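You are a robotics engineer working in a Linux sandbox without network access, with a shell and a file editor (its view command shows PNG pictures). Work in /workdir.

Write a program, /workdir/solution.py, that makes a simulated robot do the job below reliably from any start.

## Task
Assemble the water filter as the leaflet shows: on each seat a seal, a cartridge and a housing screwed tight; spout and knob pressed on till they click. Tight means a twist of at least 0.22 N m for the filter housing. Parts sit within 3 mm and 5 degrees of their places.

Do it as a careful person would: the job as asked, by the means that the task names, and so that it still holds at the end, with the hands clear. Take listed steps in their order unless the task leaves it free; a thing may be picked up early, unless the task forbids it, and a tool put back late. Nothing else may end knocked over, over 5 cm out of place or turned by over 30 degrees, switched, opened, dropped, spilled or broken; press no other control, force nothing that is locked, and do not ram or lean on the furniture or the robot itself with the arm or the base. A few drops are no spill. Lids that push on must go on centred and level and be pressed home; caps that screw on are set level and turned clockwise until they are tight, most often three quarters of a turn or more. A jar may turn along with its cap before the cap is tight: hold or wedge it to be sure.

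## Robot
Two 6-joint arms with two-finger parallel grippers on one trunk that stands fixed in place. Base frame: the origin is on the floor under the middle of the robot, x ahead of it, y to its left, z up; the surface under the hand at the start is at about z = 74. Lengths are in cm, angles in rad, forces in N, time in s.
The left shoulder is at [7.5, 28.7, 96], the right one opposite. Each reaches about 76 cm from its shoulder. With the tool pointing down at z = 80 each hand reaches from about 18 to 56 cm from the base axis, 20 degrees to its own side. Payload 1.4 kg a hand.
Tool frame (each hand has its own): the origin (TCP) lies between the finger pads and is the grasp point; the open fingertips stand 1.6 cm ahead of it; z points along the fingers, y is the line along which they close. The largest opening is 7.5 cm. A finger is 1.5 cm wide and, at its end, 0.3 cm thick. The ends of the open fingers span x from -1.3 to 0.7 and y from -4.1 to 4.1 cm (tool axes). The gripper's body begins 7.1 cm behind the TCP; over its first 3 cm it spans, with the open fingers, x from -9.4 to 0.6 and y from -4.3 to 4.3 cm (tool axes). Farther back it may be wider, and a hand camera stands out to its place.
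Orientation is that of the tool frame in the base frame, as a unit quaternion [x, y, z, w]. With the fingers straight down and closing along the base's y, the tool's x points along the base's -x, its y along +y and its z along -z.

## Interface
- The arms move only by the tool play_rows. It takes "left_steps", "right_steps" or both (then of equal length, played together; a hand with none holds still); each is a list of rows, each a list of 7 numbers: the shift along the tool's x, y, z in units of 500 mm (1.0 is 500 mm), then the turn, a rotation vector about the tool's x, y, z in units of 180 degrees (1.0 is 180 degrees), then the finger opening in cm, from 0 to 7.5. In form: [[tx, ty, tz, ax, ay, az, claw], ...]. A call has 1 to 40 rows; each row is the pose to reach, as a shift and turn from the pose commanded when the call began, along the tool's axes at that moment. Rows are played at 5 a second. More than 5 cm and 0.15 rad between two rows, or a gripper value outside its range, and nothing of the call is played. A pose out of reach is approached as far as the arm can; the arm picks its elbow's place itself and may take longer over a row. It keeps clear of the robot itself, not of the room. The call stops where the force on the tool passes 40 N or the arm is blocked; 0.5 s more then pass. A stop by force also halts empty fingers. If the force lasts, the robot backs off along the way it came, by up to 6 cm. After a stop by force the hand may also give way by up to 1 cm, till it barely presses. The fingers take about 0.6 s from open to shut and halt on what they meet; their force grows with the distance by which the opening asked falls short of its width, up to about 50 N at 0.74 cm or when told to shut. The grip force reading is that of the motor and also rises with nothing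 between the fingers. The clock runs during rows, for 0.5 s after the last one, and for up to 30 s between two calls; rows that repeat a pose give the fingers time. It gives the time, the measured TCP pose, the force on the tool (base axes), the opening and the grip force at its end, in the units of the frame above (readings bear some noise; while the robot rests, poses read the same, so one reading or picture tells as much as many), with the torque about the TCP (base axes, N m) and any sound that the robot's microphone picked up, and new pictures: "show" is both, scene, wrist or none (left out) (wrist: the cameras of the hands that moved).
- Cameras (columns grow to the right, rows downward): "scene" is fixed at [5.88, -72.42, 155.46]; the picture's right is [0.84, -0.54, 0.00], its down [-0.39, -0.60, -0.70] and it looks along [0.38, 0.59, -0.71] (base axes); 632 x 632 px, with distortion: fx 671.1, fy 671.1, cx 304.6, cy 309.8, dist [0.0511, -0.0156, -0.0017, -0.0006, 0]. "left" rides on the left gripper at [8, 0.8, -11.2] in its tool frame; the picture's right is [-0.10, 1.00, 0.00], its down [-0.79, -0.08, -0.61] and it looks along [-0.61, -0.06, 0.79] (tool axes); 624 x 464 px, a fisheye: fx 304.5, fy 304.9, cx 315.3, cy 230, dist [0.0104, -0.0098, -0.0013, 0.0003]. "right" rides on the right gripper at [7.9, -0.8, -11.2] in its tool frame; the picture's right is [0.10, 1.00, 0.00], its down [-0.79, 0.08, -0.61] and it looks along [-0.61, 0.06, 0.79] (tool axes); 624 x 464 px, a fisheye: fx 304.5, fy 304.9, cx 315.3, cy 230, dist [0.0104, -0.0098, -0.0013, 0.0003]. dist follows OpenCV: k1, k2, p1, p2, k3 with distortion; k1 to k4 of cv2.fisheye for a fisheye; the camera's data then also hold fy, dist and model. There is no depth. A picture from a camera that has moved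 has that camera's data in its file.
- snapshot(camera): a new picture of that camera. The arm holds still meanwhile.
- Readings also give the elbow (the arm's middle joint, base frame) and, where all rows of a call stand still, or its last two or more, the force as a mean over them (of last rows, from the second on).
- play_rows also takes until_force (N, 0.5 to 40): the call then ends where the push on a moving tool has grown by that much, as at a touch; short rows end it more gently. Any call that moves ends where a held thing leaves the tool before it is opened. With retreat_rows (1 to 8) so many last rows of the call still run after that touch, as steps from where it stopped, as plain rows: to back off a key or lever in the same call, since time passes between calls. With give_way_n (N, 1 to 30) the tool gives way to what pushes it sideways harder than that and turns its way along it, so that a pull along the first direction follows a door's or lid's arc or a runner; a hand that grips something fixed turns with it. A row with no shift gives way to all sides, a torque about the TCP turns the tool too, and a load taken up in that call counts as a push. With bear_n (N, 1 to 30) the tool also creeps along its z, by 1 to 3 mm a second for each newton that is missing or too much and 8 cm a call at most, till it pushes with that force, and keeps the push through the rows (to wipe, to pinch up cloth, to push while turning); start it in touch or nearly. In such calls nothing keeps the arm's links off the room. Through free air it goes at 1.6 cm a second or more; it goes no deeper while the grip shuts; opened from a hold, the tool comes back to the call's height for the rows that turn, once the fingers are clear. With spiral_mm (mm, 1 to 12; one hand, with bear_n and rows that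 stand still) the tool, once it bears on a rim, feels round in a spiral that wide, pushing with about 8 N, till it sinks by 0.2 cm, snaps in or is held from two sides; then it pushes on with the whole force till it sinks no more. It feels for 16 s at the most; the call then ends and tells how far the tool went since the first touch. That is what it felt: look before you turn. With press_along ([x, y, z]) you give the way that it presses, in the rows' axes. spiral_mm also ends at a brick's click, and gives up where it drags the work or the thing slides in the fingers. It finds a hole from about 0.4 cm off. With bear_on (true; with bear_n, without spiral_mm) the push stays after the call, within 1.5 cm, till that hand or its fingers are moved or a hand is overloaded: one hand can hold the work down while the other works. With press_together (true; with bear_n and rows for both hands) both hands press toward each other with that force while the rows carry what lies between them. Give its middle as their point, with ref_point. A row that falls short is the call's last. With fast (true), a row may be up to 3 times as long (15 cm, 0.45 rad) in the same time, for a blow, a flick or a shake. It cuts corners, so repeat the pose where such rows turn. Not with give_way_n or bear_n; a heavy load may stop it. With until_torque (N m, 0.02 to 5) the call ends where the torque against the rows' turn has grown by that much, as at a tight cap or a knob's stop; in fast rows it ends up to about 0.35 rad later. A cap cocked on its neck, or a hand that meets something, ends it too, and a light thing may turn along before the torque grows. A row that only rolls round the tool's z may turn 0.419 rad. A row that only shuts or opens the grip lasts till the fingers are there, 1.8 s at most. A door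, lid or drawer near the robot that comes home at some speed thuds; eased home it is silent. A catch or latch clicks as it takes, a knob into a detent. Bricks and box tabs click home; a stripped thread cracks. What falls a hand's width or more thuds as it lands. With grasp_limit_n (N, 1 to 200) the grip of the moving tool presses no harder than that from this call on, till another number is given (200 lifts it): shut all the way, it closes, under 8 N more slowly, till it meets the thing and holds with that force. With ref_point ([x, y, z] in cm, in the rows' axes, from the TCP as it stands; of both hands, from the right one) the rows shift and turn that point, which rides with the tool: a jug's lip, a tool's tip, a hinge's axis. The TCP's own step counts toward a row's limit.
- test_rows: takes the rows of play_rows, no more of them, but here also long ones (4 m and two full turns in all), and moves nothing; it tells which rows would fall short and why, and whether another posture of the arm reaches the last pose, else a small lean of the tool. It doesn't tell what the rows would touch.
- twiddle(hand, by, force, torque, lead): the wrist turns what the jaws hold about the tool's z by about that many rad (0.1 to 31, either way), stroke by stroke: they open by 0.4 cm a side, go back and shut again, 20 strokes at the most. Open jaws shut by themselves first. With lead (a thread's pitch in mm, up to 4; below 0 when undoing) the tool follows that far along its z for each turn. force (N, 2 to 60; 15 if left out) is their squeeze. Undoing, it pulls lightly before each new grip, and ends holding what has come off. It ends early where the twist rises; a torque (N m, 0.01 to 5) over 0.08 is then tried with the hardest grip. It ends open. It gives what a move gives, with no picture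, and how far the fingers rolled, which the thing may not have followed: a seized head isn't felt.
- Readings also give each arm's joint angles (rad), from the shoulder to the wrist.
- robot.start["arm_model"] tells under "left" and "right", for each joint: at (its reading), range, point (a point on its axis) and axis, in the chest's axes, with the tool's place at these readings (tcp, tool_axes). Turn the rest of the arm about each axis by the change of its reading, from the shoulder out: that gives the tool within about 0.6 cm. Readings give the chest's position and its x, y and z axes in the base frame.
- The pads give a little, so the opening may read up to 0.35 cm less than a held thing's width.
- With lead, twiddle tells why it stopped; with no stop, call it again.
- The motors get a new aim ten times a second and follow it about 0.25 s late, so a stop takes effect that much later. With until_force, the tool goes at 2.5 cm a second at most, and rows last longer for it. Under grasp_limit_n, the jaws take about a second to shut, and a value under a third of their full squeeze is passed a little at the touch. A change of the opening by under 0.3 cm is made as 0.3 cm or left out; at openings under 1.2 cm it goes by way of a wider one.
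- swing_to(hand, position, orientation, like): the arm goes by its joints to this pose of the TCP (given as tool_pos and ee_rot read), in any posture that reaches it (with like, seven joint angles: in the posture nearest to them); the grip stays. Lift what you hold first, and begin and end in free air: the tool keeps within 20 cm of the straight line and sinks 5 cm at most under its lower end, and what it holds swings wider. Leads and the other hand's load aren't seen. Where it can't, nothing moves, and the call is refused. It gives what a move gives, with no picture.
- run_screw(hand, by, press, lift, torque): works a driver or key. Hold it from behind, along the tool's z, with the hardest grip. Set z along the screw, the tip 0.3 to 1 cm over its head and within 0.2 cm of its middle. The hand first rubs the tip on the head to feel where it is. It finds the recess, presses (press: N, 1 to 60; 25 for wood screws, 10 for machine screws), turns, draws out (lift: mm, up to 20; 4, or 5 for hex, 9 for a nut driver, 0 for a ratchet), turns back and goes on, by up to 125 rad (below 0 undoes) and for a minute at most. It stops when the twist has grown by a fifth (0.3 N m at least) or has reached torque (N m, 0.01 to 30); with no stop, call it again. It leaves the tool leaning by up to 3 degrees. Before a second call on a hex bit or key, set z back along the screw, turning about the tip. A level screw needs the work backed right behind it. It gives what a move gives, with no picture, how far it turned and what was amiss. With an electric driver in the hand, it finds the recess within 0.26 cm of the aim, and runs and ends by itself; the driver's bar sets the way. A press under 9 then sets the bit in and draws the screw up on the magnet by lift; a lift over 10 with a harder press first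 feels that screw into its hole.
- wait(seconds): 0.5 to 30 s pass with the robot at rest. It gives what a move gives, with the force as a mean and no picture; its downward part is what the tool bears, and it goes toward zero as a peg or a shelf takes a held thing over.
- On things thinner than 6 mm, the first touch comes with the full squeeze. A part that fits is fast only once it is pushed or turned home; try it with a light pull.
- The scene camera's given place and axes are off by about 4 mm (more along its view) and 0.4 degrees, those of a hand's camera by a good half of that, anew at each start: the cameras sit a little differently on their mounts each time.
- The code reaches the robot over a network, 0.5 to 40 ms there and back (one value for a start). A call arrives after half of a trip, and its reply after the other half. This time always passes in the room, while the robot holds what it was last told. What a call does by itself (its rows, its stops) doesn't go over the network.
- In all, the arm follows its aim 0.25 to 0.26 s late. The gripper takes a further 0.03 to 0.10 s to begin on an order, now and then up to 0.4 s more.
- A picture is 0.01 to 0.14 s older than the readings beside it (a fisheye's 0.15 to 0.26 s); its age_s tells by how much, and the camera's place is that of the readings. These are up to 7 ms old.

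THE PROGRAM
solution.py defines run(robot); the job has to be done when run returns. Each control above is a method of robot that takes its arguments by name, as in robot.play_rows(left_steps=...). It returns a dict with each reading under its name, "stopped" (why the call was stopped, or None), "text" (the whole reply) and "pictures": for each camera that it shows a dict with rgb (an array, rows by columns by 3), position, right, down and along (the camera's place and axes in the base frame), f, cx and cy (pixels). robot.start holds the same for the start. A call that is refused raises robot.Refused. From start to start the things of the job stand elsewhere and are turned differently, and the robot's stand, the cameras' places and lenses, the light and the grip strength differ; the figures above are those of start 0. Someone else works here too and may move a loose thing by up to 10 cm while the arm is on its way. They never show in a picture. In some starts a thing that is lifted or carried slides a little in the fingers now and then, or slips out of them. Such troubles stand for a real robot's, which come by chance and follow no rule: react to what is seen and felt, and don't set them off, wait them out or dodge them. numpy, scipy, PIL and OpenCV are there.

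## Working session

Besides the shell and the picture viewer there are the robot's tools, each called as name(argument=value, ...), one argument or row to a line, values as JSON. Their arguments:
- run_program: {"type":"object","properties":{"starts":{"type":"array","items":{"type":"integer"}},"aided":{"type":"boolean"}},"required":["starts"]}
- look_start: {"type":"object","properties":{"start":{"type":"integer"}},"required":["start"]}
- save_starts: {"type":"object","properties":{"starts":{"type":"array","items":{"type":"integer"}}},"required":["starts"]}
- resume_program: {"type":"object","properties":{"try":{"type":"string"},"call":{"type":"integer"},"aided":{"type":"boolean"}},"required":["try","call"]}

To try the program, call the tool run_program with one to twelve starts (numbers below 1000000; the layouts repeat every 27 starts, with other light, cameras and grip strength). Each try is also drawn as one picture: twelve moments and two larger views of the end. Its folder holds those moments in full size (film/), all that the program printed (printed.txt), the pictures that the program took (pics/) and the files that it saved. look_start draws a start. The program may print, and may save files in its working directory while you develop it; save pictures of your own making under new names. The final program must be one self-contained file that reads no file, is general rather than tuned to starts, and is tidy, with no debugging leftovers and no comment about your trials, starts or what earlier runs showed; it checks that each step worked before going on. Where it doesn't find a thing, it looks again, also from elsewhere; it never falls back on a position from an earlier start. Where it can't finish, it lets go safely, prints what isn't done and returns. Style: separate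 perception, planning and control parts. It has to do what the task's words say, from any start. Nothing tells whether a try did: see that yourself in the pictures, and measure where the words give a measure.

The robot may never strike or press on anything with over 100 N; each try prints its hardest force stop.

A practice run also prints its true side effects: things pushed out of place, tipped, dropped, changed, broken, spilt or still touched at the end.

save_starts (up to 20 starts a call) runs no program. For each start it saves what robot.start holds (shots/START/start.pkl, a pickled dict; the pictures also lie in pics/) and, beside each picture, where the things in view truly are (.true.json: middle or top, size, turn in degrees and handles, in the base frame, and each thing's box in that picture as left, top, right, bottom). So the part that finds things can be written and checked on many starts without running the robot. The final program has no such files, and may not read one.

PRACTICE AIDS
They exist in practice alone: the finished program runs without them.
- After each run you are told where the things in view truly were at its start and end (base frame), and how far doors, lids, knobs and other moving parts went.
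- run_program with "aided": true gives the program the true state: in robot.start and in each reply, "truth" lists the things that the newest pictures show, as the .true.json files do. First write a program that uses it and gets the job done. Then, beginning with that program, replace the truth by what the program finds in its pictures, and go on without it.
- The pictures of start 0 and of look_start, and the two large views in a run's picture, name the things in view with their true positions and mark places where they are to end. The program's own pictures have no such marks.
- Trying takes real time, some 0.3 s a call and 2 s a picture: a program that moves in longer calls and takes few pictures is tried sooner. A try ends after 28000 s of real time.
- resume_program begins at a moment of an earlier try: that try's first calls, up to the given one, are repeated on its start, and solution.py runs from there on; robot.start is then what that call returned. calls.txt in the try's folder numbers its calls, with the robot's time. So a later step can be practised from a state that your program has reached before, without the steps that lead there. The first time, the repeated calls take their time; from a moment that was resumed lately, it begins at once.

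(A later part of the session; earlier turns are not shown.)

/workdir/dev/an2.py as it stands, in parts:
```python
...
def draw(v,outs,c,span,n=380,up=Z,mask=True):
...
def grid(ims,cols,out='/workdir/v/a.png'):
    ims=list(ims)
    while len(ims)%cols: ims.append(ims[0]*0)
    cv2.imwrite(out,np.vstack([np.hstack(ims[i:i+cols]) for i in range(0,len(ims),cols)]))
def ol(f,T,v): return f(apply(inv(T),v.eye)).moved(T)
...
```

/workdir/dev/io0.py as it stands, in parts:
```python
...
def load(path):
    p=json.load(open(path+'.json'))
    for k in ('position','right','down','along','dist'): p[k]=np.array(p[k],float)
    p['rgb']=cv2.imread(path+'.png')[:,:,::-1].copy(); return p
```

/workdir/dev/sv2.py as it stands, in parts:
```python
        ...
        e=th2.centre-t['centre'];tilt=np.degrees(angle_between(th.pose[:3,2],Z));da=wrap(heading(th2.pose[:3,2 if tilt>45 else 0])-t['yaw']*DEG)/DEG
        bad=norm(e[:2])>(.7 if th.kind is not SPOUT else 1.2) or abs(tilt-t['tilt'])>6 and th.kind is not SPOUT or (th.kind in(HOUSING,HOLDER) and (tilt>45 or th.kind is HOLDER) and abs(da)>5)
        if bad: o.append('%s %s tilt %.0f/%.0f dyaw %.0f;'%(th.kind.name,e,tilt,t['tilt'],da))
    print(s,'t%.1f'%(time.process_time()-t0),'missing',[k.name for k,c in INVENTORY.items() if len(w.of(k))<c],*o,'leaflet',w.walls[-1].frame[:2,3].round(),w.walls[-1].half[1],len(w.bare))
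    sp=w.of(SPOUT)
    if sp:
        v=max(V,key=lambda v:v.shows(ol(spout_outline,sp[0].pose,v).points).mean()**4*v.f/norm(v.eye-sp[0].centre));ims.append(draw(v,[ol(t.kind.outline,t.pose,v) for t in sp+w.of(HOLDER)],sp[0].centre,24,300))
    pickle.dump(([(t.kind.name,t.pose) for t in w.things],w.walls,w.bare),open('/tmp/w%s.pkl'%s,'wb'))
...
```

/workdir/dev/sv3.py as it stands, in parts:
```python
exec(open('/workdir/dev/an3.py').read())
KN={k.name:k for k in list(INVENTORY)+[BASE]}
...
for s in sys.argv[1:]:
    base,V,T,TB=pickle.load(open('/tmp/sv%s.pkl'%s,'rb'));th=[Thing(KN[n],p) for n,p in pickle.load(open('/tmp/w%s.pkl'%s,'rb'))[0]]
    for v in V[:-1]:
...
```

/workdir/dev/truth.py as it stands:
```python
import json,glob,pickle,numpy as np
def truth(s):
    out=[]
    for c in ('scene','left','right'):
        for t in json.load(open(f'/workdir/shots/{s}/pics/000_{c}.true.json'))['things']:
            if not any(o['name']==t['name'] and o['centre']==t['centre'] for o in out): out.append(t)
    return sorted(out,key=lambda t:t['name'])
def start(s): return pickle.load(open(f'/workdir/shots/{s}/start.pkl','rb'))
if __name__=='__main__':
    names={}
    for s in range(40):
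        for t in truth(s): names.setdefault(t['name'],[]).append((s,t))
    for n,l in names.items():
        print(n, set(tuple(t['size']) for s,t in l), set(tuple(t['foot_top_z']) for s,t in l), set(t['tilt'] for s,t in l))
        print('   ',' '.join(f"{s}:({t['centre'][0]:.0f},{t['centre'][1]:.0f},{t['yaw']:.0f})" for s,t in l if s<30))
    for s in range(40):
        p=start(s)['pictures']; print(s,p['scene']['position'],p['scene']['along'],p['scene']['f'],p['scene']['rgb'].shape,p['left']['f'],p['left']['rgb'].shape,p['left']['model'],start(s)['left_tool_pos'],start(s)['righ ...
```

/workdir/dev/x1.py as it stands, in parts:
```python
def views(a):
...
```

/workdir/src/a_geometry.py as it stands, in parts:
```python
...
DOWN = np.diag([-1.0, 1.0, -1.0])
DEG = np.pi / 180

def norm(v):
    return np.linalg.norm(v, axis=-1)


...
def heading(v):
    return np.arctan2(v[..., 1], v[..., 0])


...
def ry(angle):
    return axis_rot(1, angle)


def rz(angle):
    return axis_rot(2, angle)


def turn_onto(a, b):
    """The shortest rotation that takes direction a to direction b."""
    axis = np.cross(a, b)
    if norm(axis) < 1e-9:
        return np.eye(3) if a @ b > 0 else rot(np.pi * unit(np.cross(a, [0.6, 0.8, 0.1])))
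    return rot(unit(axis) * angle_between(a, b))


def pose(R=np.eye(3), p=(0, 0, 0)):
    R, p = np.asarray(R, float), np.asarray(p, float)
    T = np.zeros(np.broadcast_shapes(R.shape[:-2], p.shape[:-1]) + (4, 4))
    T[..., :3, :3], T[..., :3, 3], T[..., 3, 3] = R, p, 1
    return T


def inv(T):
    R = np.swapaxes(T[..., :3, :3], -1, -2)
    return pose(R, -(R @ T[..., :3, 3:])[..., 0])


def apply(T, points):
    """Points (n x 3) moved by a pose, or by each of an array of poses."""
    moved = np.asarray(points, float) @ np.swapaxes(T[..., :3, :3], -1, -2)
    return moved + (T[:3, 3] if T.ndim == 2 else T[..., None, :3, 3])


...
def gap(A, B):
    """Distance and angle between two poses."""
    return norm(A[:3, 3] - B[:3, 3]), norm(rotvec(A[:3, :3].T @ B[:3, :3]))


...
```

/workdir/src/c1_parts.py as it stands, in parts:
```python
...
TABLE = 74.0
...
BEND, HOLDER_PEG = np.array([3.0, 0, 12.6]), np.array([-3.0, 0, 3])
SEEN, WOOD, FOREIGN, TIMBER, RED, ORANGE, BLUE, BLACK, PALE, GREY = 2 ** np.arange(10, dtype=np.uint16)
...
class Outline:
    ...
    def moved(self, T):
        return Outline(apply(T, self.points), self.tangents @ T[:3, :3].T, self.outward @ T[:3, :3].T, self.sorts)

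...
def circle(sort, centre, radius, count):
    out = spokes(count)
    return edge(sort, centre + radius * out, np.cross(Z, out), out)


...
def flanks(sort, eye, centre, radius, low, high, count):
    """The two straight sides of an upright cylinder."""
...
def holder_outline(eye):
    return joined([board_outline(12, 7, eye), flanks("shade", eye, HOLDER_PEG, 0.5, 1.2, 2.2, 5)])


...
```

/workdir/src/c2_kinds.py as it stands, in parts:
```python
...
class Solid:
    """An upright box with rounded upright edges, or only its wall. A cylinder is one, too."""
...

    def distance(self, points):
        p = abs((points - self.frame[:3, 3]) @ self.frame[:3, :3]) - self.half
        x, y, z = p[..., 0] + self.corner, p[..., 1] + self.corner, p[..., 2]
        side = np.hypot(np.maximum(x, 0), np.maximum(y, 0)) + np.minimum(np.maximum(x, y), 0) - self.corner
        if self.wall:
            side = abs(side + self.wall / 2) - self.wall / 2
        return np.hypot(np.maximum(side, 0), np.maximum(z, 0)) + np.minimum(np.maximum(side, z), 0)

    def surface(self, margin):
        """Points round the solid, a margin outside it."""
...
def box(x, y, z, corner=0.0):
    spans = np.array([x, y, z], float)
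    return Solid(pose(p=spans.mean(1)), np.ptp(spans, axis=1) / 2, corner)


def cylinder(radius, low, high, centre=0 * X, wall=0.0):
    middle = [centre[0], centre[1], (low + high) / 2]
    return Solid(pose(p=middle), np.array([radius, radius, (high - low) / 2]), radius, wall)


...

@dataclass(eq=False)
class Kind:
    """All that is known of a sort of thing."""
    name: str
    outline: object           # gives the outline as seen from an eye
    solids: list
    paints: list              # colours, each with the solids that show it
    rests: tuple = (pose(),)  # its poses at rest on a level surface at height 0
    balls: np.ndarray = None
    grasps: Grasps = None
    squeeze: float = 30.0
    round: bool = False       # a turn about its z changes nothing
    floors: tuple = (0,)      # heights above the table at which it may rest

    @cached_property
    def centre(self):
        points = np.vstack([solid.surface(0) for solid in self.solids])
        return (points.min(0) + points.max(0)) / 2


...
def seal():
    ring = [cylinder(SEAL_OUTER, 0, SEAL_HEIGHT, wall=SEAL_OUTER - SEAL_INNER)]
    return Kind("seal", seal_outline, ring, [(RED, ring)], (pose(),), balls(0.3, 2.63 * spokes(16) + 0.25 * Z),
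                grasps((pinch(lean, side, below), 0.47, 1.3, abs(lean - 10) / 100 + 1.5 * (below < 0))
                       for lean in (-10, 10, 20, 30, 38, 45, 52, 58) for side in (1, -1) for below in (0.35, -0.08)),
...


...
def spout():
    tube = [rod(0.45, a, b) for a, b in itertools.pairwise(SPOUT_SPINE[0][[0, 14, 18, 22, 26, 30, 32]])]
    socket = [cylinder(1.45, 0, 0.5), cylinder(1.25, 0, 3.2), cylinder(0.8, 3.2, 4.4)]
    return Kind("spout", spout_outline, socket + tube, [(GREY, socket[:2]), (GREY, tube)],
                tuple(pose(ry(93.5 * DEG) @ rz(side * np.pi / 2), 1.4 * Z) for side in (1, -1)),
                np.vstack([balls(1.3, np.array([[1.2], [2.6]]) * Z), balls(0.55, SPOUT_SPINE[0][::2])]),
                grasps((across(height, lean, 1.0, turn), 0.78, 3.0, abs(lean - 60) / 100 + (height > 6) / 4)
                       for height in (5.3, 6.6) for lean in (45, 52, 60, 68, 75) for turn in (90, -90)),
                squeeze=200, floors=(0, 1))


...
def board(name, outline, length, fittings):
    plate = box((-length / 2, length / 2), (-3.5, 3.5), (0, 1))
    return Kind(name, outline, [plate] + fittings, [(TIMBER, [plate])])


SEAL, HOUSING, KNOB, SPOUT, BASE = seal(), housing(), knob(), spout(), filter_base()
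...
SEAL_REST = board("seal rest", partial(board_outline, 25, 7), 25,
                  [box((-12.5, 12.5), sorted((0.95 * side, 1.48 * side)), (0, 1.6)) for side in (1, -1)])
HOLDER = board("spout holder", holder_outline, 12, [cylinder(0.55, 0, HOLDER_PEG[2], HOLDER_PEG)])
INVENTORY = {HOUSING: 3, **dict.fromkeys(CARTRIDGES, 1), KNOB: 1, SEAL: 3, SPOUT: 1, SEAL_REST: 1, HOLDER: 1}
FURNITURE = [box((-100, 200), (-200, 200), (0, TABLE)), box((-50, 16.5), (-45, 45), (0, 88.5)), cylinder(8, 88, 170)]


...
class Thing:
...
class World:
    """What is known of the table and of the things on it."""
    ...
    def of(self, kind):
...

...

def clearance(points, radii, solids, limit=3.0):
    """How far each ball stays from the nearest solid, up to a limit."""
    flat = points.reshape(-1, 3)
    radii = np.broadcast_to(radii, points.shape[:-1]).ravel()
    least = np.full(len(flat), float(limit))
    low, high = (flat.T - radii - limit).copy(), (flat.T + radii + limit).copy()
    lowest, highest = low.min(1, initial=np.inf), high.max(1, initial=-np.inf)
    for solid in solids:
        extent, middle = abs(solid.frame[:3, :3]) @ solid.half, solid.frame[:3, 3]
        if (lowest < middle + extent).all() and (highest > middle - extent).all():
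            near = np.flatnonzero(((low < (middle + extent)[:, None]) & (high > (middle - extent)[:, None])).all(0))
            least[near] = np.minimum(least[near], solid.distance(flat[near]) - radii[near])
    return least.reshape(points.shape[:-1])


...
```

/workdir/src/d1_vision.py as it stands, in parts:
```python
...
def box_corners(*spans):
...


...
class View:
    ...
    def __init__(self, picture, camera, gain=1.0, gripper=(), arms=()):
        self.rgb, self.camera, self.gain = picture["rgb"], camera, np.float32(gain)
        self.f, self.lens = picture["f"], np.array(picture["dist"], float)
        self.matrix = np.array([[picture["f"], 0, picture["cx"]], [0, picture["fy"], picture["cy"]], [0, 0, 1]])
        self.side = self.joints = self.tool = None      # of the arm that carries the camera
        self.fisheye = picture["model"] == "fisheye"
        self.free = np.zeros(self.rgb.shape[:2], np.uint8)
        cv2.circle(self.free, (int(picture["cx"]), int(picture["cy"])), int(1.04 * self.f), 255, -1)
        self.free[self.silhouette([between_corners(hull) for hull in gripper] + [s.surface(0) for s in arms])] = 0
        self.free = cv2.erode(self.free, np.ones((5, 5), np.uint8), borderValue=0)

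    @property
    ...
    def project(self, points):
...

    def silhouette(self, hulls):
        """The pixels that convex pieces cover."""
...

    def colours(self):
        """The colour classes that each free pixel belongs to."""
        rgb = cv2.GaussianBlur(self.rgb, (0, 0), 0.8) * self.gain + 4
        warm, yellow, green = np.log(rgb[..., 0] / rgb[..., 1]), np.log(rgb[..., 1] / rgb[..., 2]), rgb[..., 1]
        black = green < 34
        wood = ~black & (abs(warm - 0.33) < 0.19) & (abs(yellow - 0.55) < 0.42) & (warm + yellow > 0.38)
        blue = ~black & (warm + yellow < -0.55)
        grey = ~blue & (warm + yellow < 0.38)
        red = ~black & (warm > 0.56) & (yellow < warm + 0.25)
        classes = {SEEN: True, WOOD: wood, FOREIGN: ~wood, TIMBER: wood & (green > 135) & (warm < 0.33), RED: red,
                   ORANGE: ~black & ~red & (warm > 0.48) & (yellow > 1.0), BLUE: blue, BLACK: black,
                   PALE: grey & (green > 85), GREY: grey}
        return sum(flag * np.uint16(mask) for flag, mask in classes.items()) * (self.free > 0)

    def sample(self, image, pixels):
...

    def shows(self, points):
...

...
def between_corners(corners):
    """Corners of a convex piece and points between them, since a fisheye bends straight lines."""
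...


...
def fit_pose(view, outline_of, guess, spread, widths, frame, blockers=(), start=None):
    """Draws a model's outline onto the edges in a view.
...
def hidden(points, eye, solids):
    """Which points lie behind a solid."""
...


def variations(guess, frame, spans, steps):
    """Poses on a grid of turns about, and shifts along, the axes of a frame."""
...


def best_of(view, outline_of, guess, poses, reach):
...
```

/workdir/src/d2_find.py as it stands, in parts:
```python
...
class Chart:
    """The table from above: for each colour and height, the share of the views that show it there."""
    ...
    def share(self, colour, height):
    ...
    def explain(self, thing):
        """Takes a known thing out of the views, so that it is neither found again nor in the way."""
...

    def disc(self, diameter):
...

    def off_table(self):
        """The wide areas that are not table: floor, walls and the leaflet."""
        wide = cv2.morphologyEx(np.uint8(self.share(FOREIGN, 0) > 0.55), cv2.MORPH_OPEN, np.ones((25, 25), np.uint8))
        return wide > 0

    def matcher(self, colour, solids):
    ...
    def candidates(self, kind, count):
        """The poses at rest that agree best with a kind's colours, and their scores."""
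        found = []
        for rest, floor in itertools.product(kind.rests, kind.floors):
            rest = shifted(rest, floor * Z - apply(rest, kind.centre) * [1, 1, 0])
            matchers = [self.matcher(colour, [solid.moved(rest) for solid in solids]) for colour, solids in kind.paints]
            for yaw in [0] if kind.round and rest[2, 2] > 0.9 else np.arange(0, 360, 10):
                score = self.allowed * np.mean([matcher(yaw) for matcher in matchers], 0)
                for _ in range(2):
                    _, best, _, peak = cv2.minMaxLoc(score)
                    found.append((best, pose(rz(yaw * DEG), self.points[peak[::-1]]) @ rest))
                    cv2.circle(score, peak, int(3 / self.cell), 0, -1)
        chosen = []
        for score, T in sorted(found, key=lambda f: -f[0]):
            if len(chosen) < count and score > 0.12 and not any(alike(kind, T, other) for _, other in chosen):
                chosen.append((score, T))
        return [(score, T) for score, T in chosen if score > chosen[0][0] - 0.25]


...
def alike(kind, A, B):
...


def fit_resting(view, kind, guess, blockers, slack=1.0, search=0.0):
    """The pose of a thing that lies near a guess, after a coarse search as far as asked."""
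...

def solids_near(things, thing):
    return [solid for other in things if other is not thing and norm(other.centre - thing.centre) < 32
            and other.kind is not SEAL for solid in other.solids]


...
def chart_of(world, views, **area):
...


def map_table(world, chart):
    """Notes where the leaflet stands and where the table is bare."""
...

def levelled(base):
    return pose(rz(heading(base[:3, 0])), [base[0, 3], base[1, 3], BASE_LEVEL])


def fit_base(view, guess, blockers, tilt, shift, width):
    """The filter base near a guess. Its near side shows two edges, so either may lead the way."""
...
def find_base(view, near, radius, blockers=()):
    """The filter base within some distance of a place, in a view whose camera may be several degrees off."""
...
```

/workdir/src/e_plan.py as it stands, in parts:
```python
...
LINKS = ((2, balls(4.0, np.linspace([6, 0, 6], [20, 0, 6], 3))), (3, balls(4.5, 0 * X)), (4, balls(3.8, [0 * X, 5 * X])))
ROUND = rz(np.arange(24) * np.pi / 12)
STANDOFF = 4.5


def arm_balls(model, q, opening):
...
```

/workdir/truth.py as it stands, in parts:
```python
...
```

View /workdir/v/a.png

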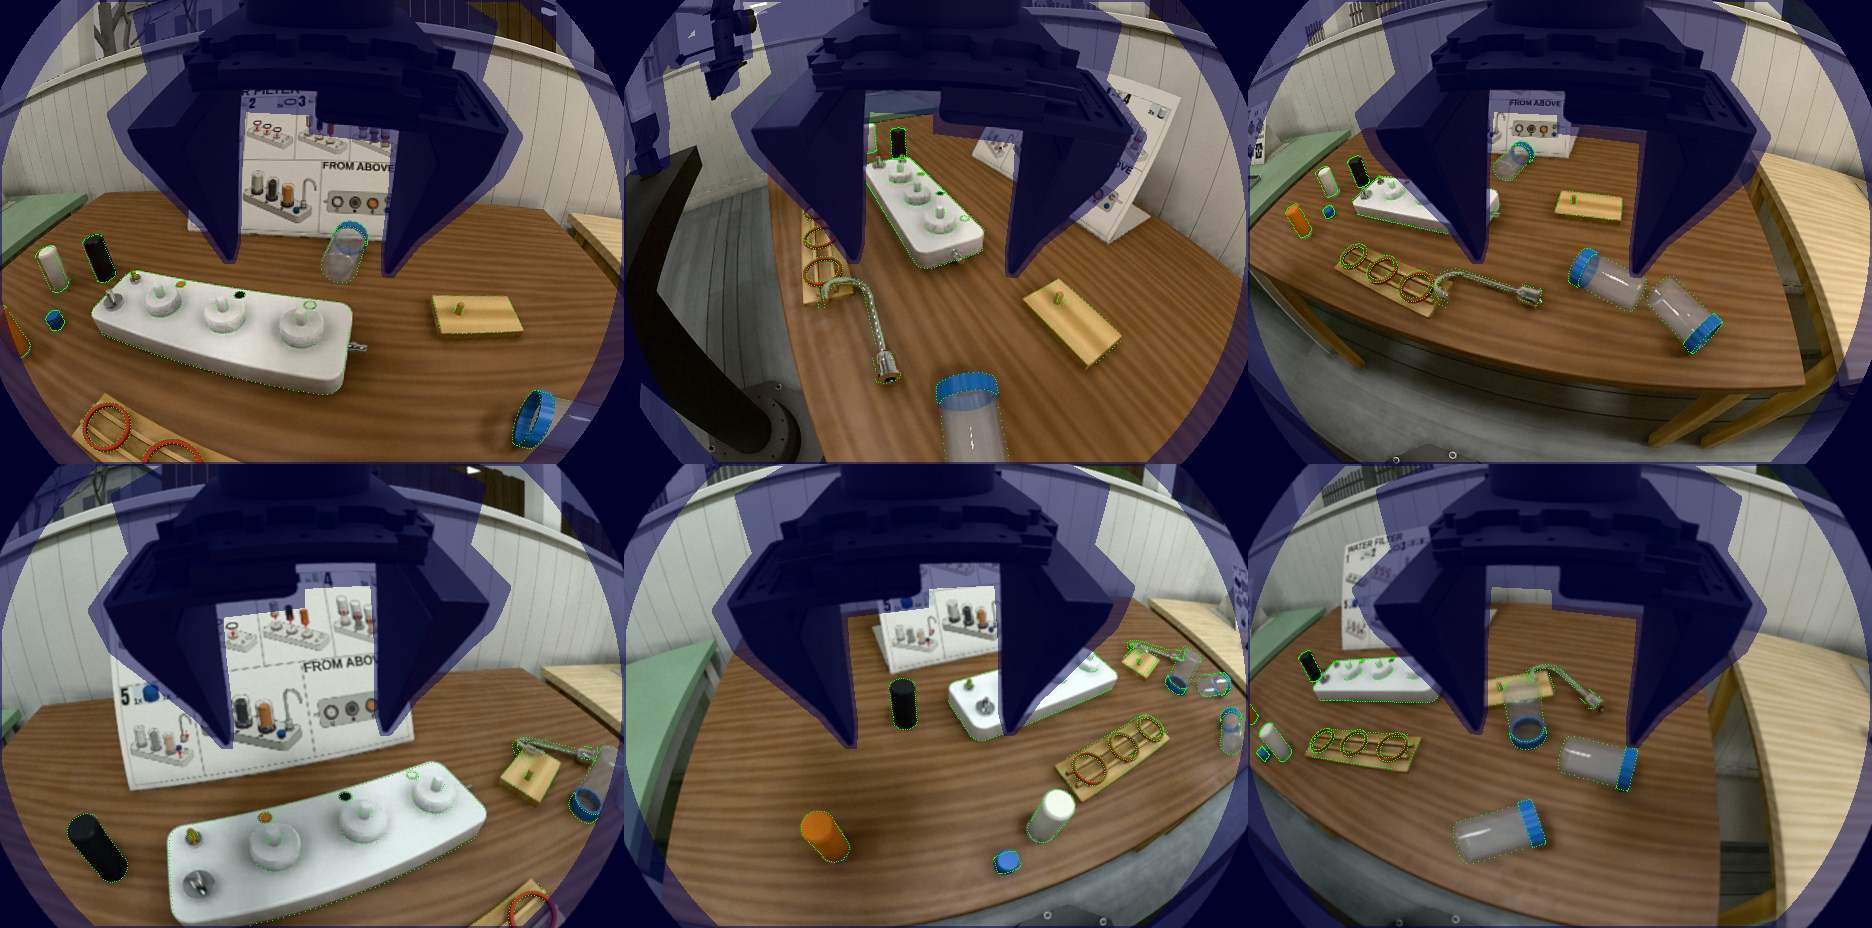

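```bash
cd /workdir && cat > /tmp/p.py <<'E'
exec(open('/workdir/dev/an3.py').read())
ims=[]
for s in (3,7,8,9,12,13,17,18,19,22,25,26):
    base,V,T,TB=pickle.load(open('/tmp/sv%s.pkl'%s,'rb'));M=base@inv(TB);o=[]
    for nm,l in (('rest',11),('holder',5)):
        t=[t for t in T if nm in t['name']]
        if not t: continue
        P=apply(M@pose(rz(t[0]['yaw']*DEG),t[0]['centre'][:2]+[75]),box_corners(np.linspace(-l,l,12),(-3,-2.2,2.2,3),(0,)))
        c=np.vstack([(v.sample(v.rgb,v.project(P))*v.gain+4)[v.shows(P)] for v in V[:-1]])
        f=np.c_[np.log(c[:,0]/c[:,1]),np.log(c[:,1]/c[:,2]),c[:,1]];o+=[nm,np.percentile(f,[25,75],axis=0).T.round(2).tolist()]
    P=box_corners(np.arange(30,70,2),np.arange(-45,45,2),[TABLE]);c=np.vstack([(v.sample(v.rgb,v.project(P))*v.gain+4)[v.shows(P)] for v in V[:-1]])
    f=np.c_[np.log(c[:,0]/c[:,1]),np.log(c[:,1]/c[:,2]),c[:,1]];f=f[(abs(f[:,0]-.33)<.19)&(abs(f[:,1]-.5)<.35)];o+=['table',np.percentile(f,[5,95],axis=0).T.round(2).tolist()]
    print(s,*[str(x).replace(' ','') for x in o])
    w=World(base);ch=chart_of(w,V);map_table(w,ch);I=np.dstack([ch.share(FOREIGN,0),ch.share(TIMBER,1),ch.off_table()*.5])*255;I=I.astype(np.uint8).copy()
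    P=w.walls[-1].surface(0);P=P[P[:,2]<75]
    for p in P: cv2.circle(I,(int((p[1]+70)*2),int((p[0]-10)*2)),1,(255,255,255),-1)
    ims.append(cv2.resize(I[::-1,::-1],None,fx=1.5,fy=1.5))
grid(ims,4)
E
python /tmp/p.py
```

```text
3 rest [[0.25,0.64],[0.44,0.54],[87.43,157.66]] holder [[0.21,0.24],[0.43,0.5],[162.66,207.35]] table [[0.23,0.4],[0.29,0.58],[72.16,145.9]]
7 rest [[0.24,0.57],[0.43,0.56],[89.39,158.19]] holder [[0.16,0.24],[0.29,0.52],[125.35,181.23]] table [[0.23,0.39],[0.24,0.66],[71.42,134.34]]
8 rest [[0.21,0.64],[0.3,0.54],[85.8,162.82]] holder [[0.16,0.19],[0.23,0.3],[196.5,240.76]] table [[0.21,0.4],[0.21,0.69],[72.75,147.58]]
9 rest [[0.24,0.65],[0.39,0.49],[88.45,162.84]] holder [[0.16,0.21],[0.31,0.42],[156.43,208.85]] table [[0.23,0.39],[0.26,0.53],[74.64,144.37]]
12 rest [[0.21,0.53],[0.31,0.45],[96.19,175.75]] holder [[0.16,0.19],[0.32,0.38],[168.04,206.6]] table [[0.24,0.39],[0.23,0.59],[74.13,144.45]]
13 rest [[0.21,0.55],[0.29,0.5],[92.97,172.6]] holder [[0.16,0.2],[0.27,0.36],[163.88,211.35]] table [[0.22,0.41],[0.21,0.64],[71.65,149.95]]
17 rest [[0.22,0.58],[0.34,0.49],[90.25,168.1]] holder [[0.17,0.2],[0.32,0.39],[133.49,191.5]] table [[0.23,0.4],[0.22,0.6],[70.25,146.31]]
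18 rest [[0.22,0.57],[0.35,0.51],[88.27,163.78]] holder [[0.18,0.2],[0.32,0.37],[186.22,212.89]] table [[0.22,0.39],[0.23,0.59],[72.54,159.06]]
19 rest [[0.25,0.54],[0.39,0.49],[86.29,148.53]] holder [[0.21,0.23],[0.4,0.45],[144.19,178.74]] table [[0.25,0.43],[0.27,0.65],[60.25,120.67]]
22 rest [[0.25,0.6],[0.39,0.55],[87.95,157.09]] holder [[0.2,0.25],[0.34,0.53],[138.57,207.7]] table [[0.23,0.4],[0.24,0.66],[78.07,148.44]]
25 rest [[0.21,0.6],[0.36,0.5],[90.9,169.48]] holder [[0.18,0.2],[0.34,0.4],[164.76,219.19]] table [[0.21,0.38],[0.22,0.61],[71.86,156.38]]
26 rest [[0.24,0.48],[0.36,0.49],[104.97,168.17]] holder [[0.2,0.22],[0.34,0.41],[156.22,207.33]] table [[0.25,0.43],[0.25,0.67],[61.78,136.17]]
```

View /workdir/v/a.png

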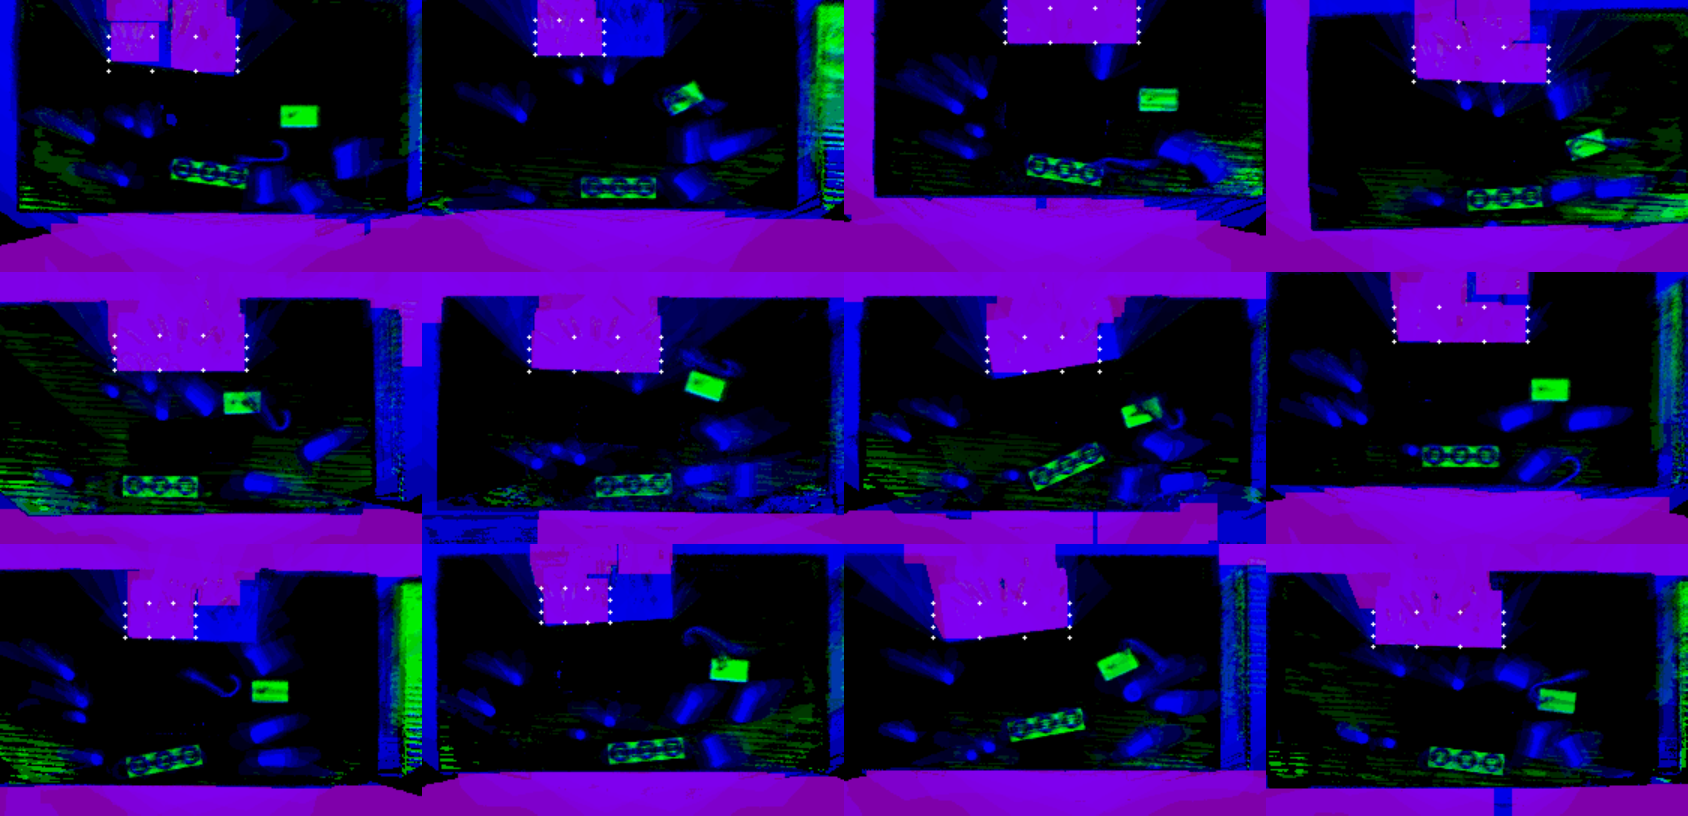

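```bash
cd /workdir && cat > /tmp/p.py <<'E'
exec(open('/workdir/dev/an3.py').read())
KN={k.name:k for k in list(INVENTORY)+[BASE]}
ims=[]
for s in (3,9,17,22):
    base,V,T,TB=pickle.load(open('/tmp/sv%s.pkl'%s,'rb'));th=[Thing(KN[n],p) for n,p in pickle.load(open('/tmp/w%s.pkl'%s,'rb'))[0]]
    w=World(base);w.things+=[t for t in th[1:] if t.kind not in (SEAL_REST,HOLDER)];ch=chart_of(w,V);M=base@inv(TB)
    for kind,nm in ((SEAL_REST,'rest'),(HOLDER,'holder')):
        t=[t for t in T if nm in t['name']][0];P=M@pose(rz(t['yaw']*DEG),t['centre'][:2]+[74])
        print(s,nm,P[:2,3],t['yaw'],[(round(float(c),2),g[:2,3].round(),round(heading(g[:3,0])/DEG)) for c,g in ch.candidates(kind,4)])
        v=max(V,key=lambda v:v.shows(ol(kind.outline,P,v).points).mean()**4*v.f/norm(v.eye-P[:3,3]));f=fit_resting(v,kind,P,[]);print('   ',f.support,f.pose[:3,3]-P[:3,3])
        ims.append(draw(v,[ol(kind.outline,f.pose,v)],P[:3,3],28 if kind is SEAL_REST else 15,440))
grid(ims,4)
E
python /tmp/p.py
```

```text
3 rest [42.49  0.7 ] -97.0 [(0.38, array([ 62., -34.]), 90), (0.38, array([ 62., -34.]), -90), (0.36, array([ 62., -31.]), 90), (0.36, array([ 62., -31.]), -90)]
    0.926829268292683 [ 0.01 -0.19 -0.21]
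3 holder [ 60.93 -29.23] -90.0 [(0.72, array([ 62., -30.]), 90), (0.72, array([ 62., -30.]), -90), (0.58, array([ 62., -30.]), 60), (0.58, array([ 62., -30.]), -120)]
    0.9655172413793104 [ 0.34 -0.09  0.14]
9 rest [34.14 -9.4 ] -88.0 [(0.32, array([ 31., -70.]), 90), (0.32, array([ 31., -70.]), -90), (0.31, array([ 30., -67.]), 90), (0.31, array([ 30., -67.]), -90)]
    0.9390243902439024 [-0.04  0.13 -0.15]
9 holder [ 51.73 -36.05] -72.0 [(0.48, array([ 52., -37.]), 110), (0.48, array([ 52., -37.]), -70), (0.4, array([ 52., -38.]), 140), (0.4, array([ 52., -38.]), -40)]
    0.8448275862068966 [-0.09 -0.02  0.21]
17 rest [35.54 -3.73] -65.0 [(0.29, array([ 54., -32.]), -70), (0.29, array([ 54., -32.]), 110), (0.29, array([ 54., -28.]), -70), (0.29, array([ 54., -28.]), 110)]
    0.975609756097561 [-0.17 -0.04 -0.15]
17 holder [ 52.87 -28.72] -73.0 [(0.56, array([ 54., -29.]), 110), (0.56, array([ 54., -29.]), -70), (0.45, array([ 54., -29.]), -100), (0.45, array([ 54., -29.]), 80)]
    0.8620689655172413 [0.03 0.21 0.16]
22 rest [31.38 -4.32] -85.0 [(0.36, array([ 58., -36.]), 90), (0.36, array([ 58., -36.]), -90), (0.36, array([ 58., -29.]), 90), (0.36, array([ 58., -29.]), -90)]
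    0.9878048780487805 [-0.14  0.01 -0.07]
22 holder [ 57.66 -31.74] -95.0 [(0.67, array([ 58., -32.]), 90), (0.67, array([ 58., -32.]), -90), (0.55, array([ 58., -32.]), 60), (0.55, array([ 58., -32.]), -120)]
    0.896551724137931 [ 0.24 -0.08  0.1 ]
```

View /workdir/v/a.png

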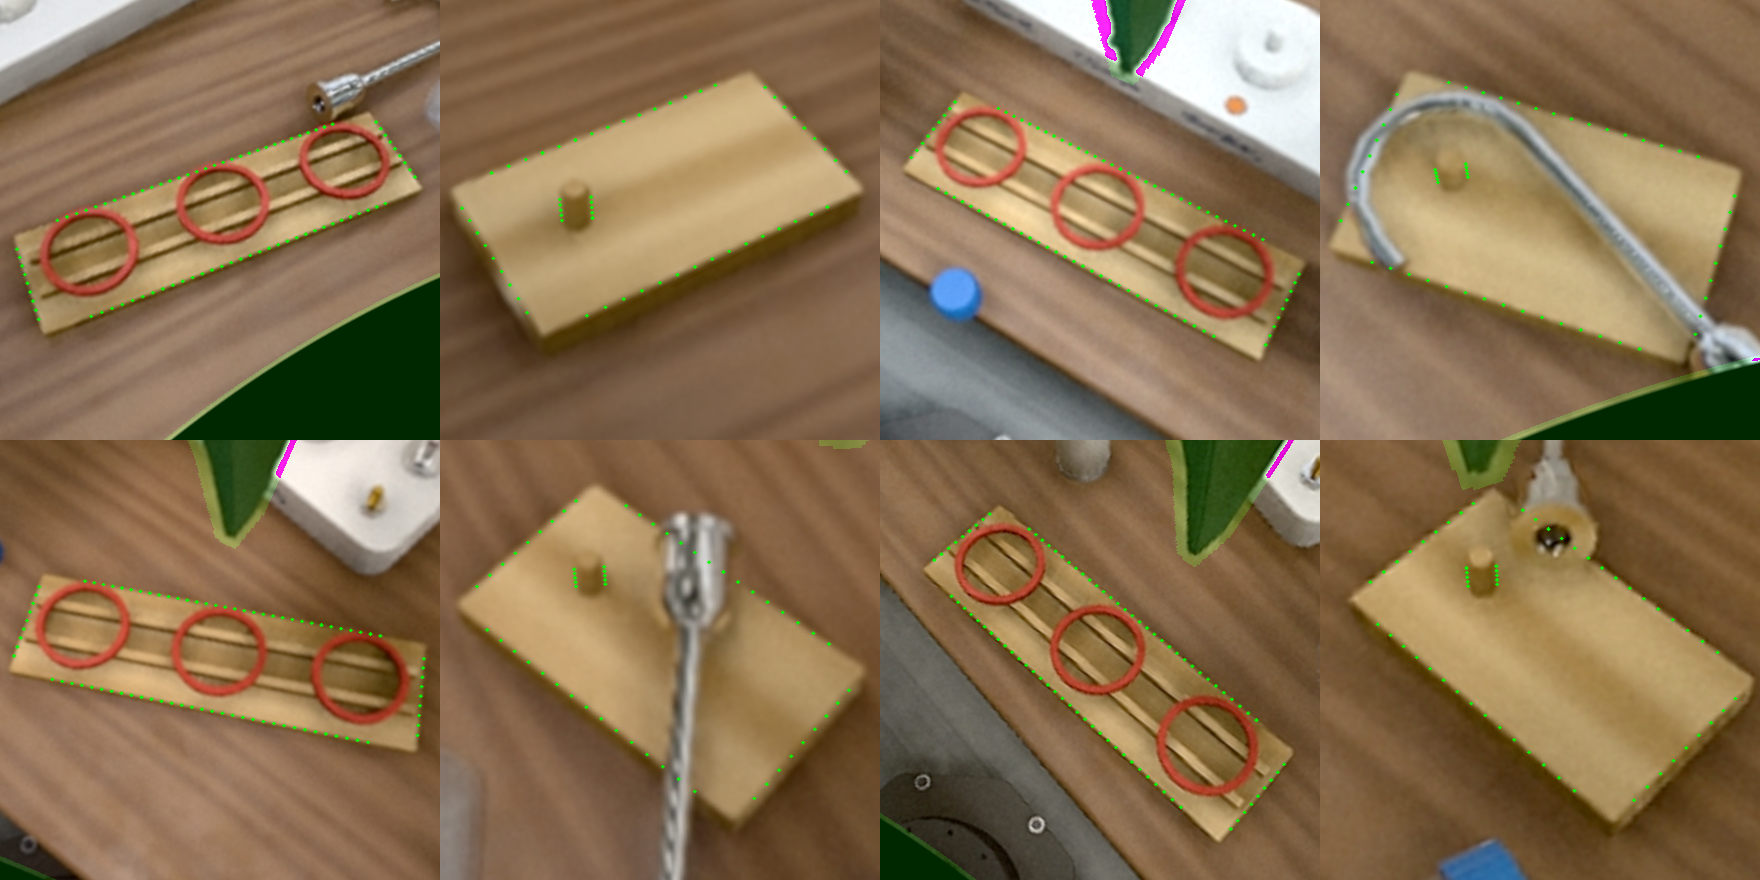

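```bash
cd /workdir && cp -r src /tmp/src_old && python - <<'E'
import re
p='src/c2_kinds.py';s=open(p).read()
a=s.index('@dataclass(eq=False)\nclass Thing:');b=s.index('def clearance(')
s=s[:a]+'''LOOSE, LOST, HELD, FITTED = "loose", "lost", "held", "fitted"


@dataclass(eq=False)
class Thing:
    kind: Kind
    pose: np.ndarray          # if it is lost, where it was last
    state: str = LOOSE

    @property
    def centre(self):
        return apply(self.pose, self.kind.centre)

    @property
    def solids(self):
        return [solid.moved(self.pose) for solid in self.kind.solids]


@dataclass(eq=False)
class Site:
    """A place on the filter base, with the heights of a part's underside as it goes on."""
    name: str
    kind: Kind
    spot: np.ndarray
    entry: float              # here it meets what it goes over
    rest: float               # this far it sinks without force
    thing: Thing = None

    def pose(self, base, height):
        return base @ pose(p=[self.spot[0], self.spot[1], height])


class World:
    """What is known of the table and of the things on it."""

    def __init__(self):
        self.base, self.things = None, []
        self.walls = list(FURNITURE)
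        self.table = np.zeros((0, 3))     # points well inside the table's edges

    def all(self, *states, kind=None):
        return [thing for thing in self.things if thing.state in states and kind in (None, thing.kind)]

    def lacks(self, kind):
        return len(self.all(LOOSE, HELD, FITTED, kind=kind)) < INVENTORY[kind]

    def add(self, thing):
        """Enters a thing that has been found, in place of the nearest lost one of its kind."""
        lost = self.all(LOST, kind=thing.kind)
        if lost:
            self.things.remove(min(lost, key=lambda other: norm(other.centre - thing.centre)))
        self.things.append(thing)

    def solids(self, *without):
        """The obstacles. A lost thing counts as one until it has been found elsewhere."""
        things = [thing for thing in self.all(LOOSE, LOST, FITTED) if thing not in without]
        return self.walls + [solid for thing in things for solid in thing.solids]

    def blockers(self, thing):
        """The solids that may hide a part of a thing."""
        return [solid.grown(0.25 * (thing is self.base)) for other in self.all(LOOSE, FITTED)
                if other is not thing and norm(other.centre - thing.centre) < 32
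                and (other.kind is not SEAL or thing is self.base) for solid in other.solids]

    def place_base(self, base):
        if self.base is None:
            self.base = Thing(BASE, base, FITTED)
            self.things.append(self.base)
        move = base @ inv(self.base.pose)
        for thing in self.all(FITTED):
            thing.pose = move @ thing.pose


'''+s[b:]
s=s.replace('''    def distance(self, points):
        p = abs''','''    def grown(self, margin):
        return Solid(self.frame, self.half + margin, self.corner + margin, self.wall and self.wall + 2 * margin)

    def distance(self, points):
        p = abs''')
s=s.replace('''    floors: tuple = (0,)      # heights above the table at which it may rest
''','''    floors: tuple = (0,)      # heights above the table at which it may rest
    sure: float = 0.5         # the share of its outline that must be found
''')
s=s.replace("squeeze=200, floors=(0, 1))","squeeze=200, floors=(0, 1), sure=0.3)")
s=s.replace("[(TIMBER, [plate])])","[(TIMBER, [plate])], sure=0.55)")
s=s.replace('''FURNITURE = [box((-100, 200), (-200, 200), (0, TABLE)), box((-50, 16.5), (-45, 45), (0, 88.5)), cylinder(8, 88, 170)]
''','''FURNITURE = [box((-100, 200), (-200, 200), (0, TABLE)), box((-50, 16.5), (-45, 45), (0, 88.5)), cylinder(8, 88, 170),
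             cylinder(6, 88, 100, [6, 29]), cylinder(6, 88, 100, [6, -29])]''')
open(p,'w').write(s)

p='src/c1_parts.py';s=open(p).read()
s=s.replace('flanks("shade", eye, HOLDER_PEG, 0.5, 1.2, 2.2, 5)','flanks("shade", eye, HOLDER_PEG, 0.5, 1.2, 2.2, 12)')
open(p,'w').write(s)

p='src/d1_vision.py';s=open(p).read()
s=s.replace('''        self.free[self.silhouette([between_corners(hull) for hull in gripper] + [s.surface(0) for s in arms])] = 0
        self.free = cv2.erode(self.free, np.ones((5, 5), np.uint8), borderValue=0)
''','''        self.cover([between_corners(hull) for hull in gripper] + [solid.surface(0) for solid in arms])
        self.free = cv2.erode(self.free, np.ones((5, 5), np.uint8), borderValue=0)
''')
s=s.replace('''    def colours(self):''','''    def cover(self, hulls):
        self.free[self.silhouette(hulls)] = 0

    def colours(self):''')
open(p,'w').write(s)

p='src/d2_find.py';s=open(p).read()
s=s.replace('''        wide = cv2.morphologyEx(np.uint8(self.share(FOREIGN, 0) > 0.55), cv2.MORPH_OPEN, np.ones((25, 25), np.uint8))
        return wide > 0
''','''        foreign = cv2.medianBlur(np.uint8(self.share(FOREIGN, 0) > 0.55), 5)
        return cv2.morphologyEx(foreign, cv2.MORPH_OPEN, np.ones((25, 25), np.uint8)) > 0
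''')
s=s.replace('''        for rest, floor in itertools.product(kind.rests, kind.floors):
            rest = shifted''','''        for rest, floor in itertools.product(kind.rests, kind.floors):
            bonus = 0.12 * (kind is KNOB and rest[2, 2] > 0.9)
            rest = shifted''')
s=s.replace("found.append((best, pose(rz(yaw * DEG)","found.append((best + bonus * (best > 0.1), pose(rz(yaw * DEG)")
a=s.index('def solids_near(');b=s.index('def levelled(')
s=s[:a]+'''def share_in_view(view, thing, blockers):
    points = thing.kind.outline(apply(inv(thing.pose), view.eye)).moved(thing.pose).points
    return (view.shows(points) & ~hidden(points, view.eye, blockers)).mean()


def rests_under_seals(world):
    """Likely poses of the seal rest, with scores: the seals lie along it, one of them on its middle."""
    places = [seal.pose[:3, 3] for seal in world.all(LOOSE, kind=SEAL)]
    return [(0.4, pose(rz(heading(b - a)), [a[0], a[1], TABLE])) for a, b in itertools.permutations(places, 2)]


def find(world, chart, kind):
    """The best supported thing of a kind that the views show besides the known things, if any."""
    best, least = None, 0.8
    guesses = chart.candidates(kind, 8 if kind is SPOUT else 4)
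    for score, guess in guesses + (rests_under_seals(world) if kind is SEAL_REST else []):
        thing = Thing(kind, guess)
        blockers = world.blockers(thing)
        sharpness = [share_in_view(view, thing, blockers) ** 2 * view.f / norm(thing.centre - view.eye)
                     for view in chart.views]
        fits = [fit_resting(chart.views[i], kind, guess, blockers) for i in np.argsort(sharpness)[::-1][:3]]
        fits = [fit for fit in fits if fit.in_view > 0.3]
        if fits:
            centres = np.array([apply(fit.pose, kind.centre) for fit in fits])
            scatter = norm(centres - np.median(centres, 0))
            merit = score + np.mean([fit.support for fit in fits]) - 0.15 * scatter.mean()
            fit = fits[np.argmax([fit.support for fit in fits] - 0.2 * scatter)]
            twin = any(alike(kind, fit.pose, other.pose) for other in world.all(LOOSE, FITTED, kind=kind))
            if merit > least and fit.support > kind.sure and not twin:
                best, least = Thing(kind, fit.pose), merit
    return best


def chart_of(world, views):
    chart = Chart(views)
    for thing in world.all(LOOSE, FITTED):
        chart.explain(thing)
    chart.allowed = ~chart.off_table()
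    return chart


def complete(world, chart):
    """Adds the things that the world lacks, as far as the chart shows them; tells whether there were any."""
    added = False
    for kind in INVENTORY:
        while world.lacks(kind) and (thing := find(world, chart, kind)):
            world.add(thing)
            chart.explain(thing)
            added = True
    return added


def map_table(world, chart):
    """Notes where the leaflet stands and how far the table reaches."""
    beyond = chart.points[~chart.allowed]
    beyond = beyond[(beyond[:, 0] > world.base.pose[0, 3]) & (abs(beyond[:, 1]) < 45)]
    if len(beyond):
        foot = beyond[beyond[:, 0] < beyond[:, 0].min() + 7]
        leaflet = box((0, 12), (foot[:, 1].min() - 1, foot[:, 1].max() + 1), (0, 32))
        world.walls = FURNITURE + [leaflet.moved(pose(ry(15 * DEG), [foot[:, 0].min(), 0, TABLE]))]
    foreign = cv2.morphologyEx(np.uint8(chart.share(FOREIGN, 0) > 0.55), cv2.MORPH_OPEN, chart.disc(3))
    world.table = chart.points[::4, ::4][cv2.dilate(foreign, chart.disc(13))[::4, ::4] == 0]


'''+s[b:]
open(p,'w').write(s)
E
cat > src/d3_follow.py <<'E'


def follow(world, view, thing):
    """The pose of a loose thing as a view shows it, or None if it isn't about where it was."""
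    for search in (0, 1.5):
        fit = fit_resting(view, thing.kind, thing.pose, world.blockers(thing), search=search)
        if fit.support > thing.kind.sure + 0.15 * (search == 0) and fit.in_view > 0.25:
            return fit.pose
    return None


def sight_base(world, view, known=None):
    """The filter base as a view shows it, or None. A sighting from nearly the same place may be given."""
    blockers = world.blockers(world.base)
    if known is not None:
        fit = fit_pose(view, base_outline, known, [0.004] * 3 + [0.2] * 3, (7, 4, 3, 2), pose(p=known[:3, 3]),
                       blockers + Thing(BASE, known).solids[1:])
        if fit.support > 0.7:
            return fit.pose
    fit = fit_base(view, world.base.pose, blockers, 0.012, 0.7, 16)
    if fit.support < 0.7:
        fit = find_base(view, world.base.pose[:3, 3], 13)
    if fit is None:
        return None
    distance, angle = gap(levelled(fit.pose), world.base.pose)
    if fit.in_view > 0.3 and (distance > 1.2 or angle > 2.5 * DEG):
        world.place_base(levelled(fit.pose))
    return fit.pose


def review(world, view):
    """Checks all that a view should show and seeks what is lacking; tells whether anything has changed."""
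    before = world.base.pose
    if share_in_view(view, world.base, world.blockers(world.base)) > 0.45:
        sight_base(world, view)
    changed = world.base.pose is not before
    for thing in world.all(LOOSE):
        if norm(thing.centre - view.eye) < 42 and share_in_view(view, thing, world.blockers(thing)) > 0.6:
            seen = follow(world, view, thing)
            if seen is None:
                thing.state, changed = LOST, True
            elif norm(apply(seen, thing.kind.centre) - thing.centre) > 1.2:
                thing.pose, changed = seen, True
    if any(world.lacks(kind) for kind in INVENTORY):
        changed |= complete(world, chart_of(world, [view]))
    return changed


def fit_held(world, view, thing, grip):
    """The pose of a held part in the tool's frame. Between the pads it may have slid and swung."""
    kind, pads = thing.kind, view.tool @ pose(p=1.0 * Z)
    guess = thing.pose = view.tool @ grip
    blockers = world.blockers(thing)
    roll = 0.15 if kind is SEAL else 0.02
    spread = (roll, 0.12, roll, 0.4, 0.25 if kind is SEAL else 0.08, 0.4)
    fit = fit_pose(view, kind.outline, guess, spread, (9, 6, 4, 3, 2), pads, blockers)
    if fit.support < kind.sure + 0.3:
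        poses = variations(guess, pads, (0.26 * (kind is SEAL), 0.52, 0, 1.5, 0, 1.5), (0.087, 0.087, 1, 0.3, 1, 0.3))
        slid = best_of(view, kind.outline, guess, poses, 4)[0]
        other = fit_pose(view, kind.outline, slid, spread, (6, 4, 3, 2), pads, blockers)
        fit = other if other.support > fit.support + 0.12 else fit
    return inv(view.tool) @ fit.pose if fit.support > kind.sure - 0.1 else grip


def fit_seated(world, view, site, base):
    """The pose, in the filter base's frame, of the part on a site; None if the view shows none there."""
    thing, frame = site.thing, site.pose(base, site.rest)
    guess = base @ inv(world.base.pose) @ thing.pose
    blockers = [solid.moved(base @ inv(world.base.pose)) for solid in world.blockers(thing)]
    if site.kind is SEAL:
        hanging = [pose(ry(tilt * DEG), [offset, 0, lift + 2.85 * np.sin(tilt * DEG)])
                   for tilt in (0, 6, 12, 18, 24) for offset in (0, 0.4, 0.8, 1.2, 1.6) for lift in (0, 0.35, 0.7, 1.1)]
        poses, spread = frame @ pose(ROUND)[:, None] @ np.array(hanging), [0.1] * 3 + [0.3] * 3
    else:
        swing = 0.6 * (site.kind is SPOUT)
        poses = variations(guess, frame, (0, 0, swing, 0, 0, 1.6), (1, 1, 0.04, 1, 1, 0.2))
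        spread = (0.03, 0.03, 0.1, 0.08, 0.08, 0.3)
    start = best_of(view, site.kind.outline, guess, poses.reshape(-1, 4, 4), 3)[0]
    fits = [fit_pose(view, site.kind.outline, T, spread, (6, 4, 3, 2), frame, blockers) for T in (guess, start)]
    fit = max(fits, key=lambda fit: fit.support)
    return inv(base) @ fit.pose if fit.support > site.kind.sure else None
E
sed -i 's/^DEG = np.pi \/ 180$/DEG = np.pi \/ 180/' src/a_geometry.py
python - <<'E'
p='/workdir/src/a_geometry.py';s=open(p).read()
s=s.replace('''def turn_onto(a, b):''','''ROUND = rz(np.arange(24) * np.pi / 12)


def turn_onto(a, b):''')
open(p,'w').write(s)
p='/workdir/dev/sv2.py';s=open(p).read()
s=s.replace("w=World(base);","w=World();w.place_base(base);").replace("len(w.of(k))<c","w.lacks(k)").replace("w.of(SPOUT)","w.all(LOOSE,kind=SPOUT)").replace("w.of(HOLDER)","w.all(LOOSE,kind=HOLDER)").replace("w.bare","w.table")
s=s.replace("(th.kind in(HOUSING,HOLDER) and (tilt>45 or th.kind is HOLDER) and abs(da)>5)","(th.kind in(HOUSING,HOLDER) and (tilt>45 or th.kind is HOLDER) and abs(da)>5) or th.kind is SEAL_REST and abs(np.sin(da*DEG))>.03")
open(p,'w').write(s)
E
python dev/sv2.py 3 7 8 9 12 13 17 18 19 22 25 26
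```

```text
3 t5.3 missing [] leaflet [86. 12.] 22.0 1569
7 t5.2 missing [] spout holder [ 0.76 -0.95 -0.05] tilt 0/0 dyaw -180; leaflet [92. 12.] 22.5 1774
8 t5.1 missing [] housing [-0.06 -0.53 -0.26] tilt 90/90 dyaw -93; housing [-0.22  0.14 -0.01] tilt 90/90 dyaw 89; leaflet [96. -6.] 22.25 1586
9 t5.0 missing [] leaflet [82. -2.] 22.5 1449
12 t5.2 missing [] leaflet [77. 11.] 23.25 1418
13 t5.1 missing [] leaflet [77. 13.] 23.0 1422
17 t5.1 missing [] leaflet [76.  1.] 22.25 1452
18 t5.1 missing [] leaflet [87.  5.] 22.5 1818
19 t5.0 missing [] leaflet [78.  6.] 22.5 1660
22 t5.2 missing [] housing [ 0.55 -0.5  -0.19] tilt 90/90 dyaw 0; leaflet [84.  9.] 22.5 1456
25 t5.3 missing [] spout holder [ 0.65 -0.26  0.17] tilt 1/0 dyaw 1; leaflet [79. 18.] 23.25 1399
26 t5.1 missing [] leaflet [76. 14.] 23.25 1646
```

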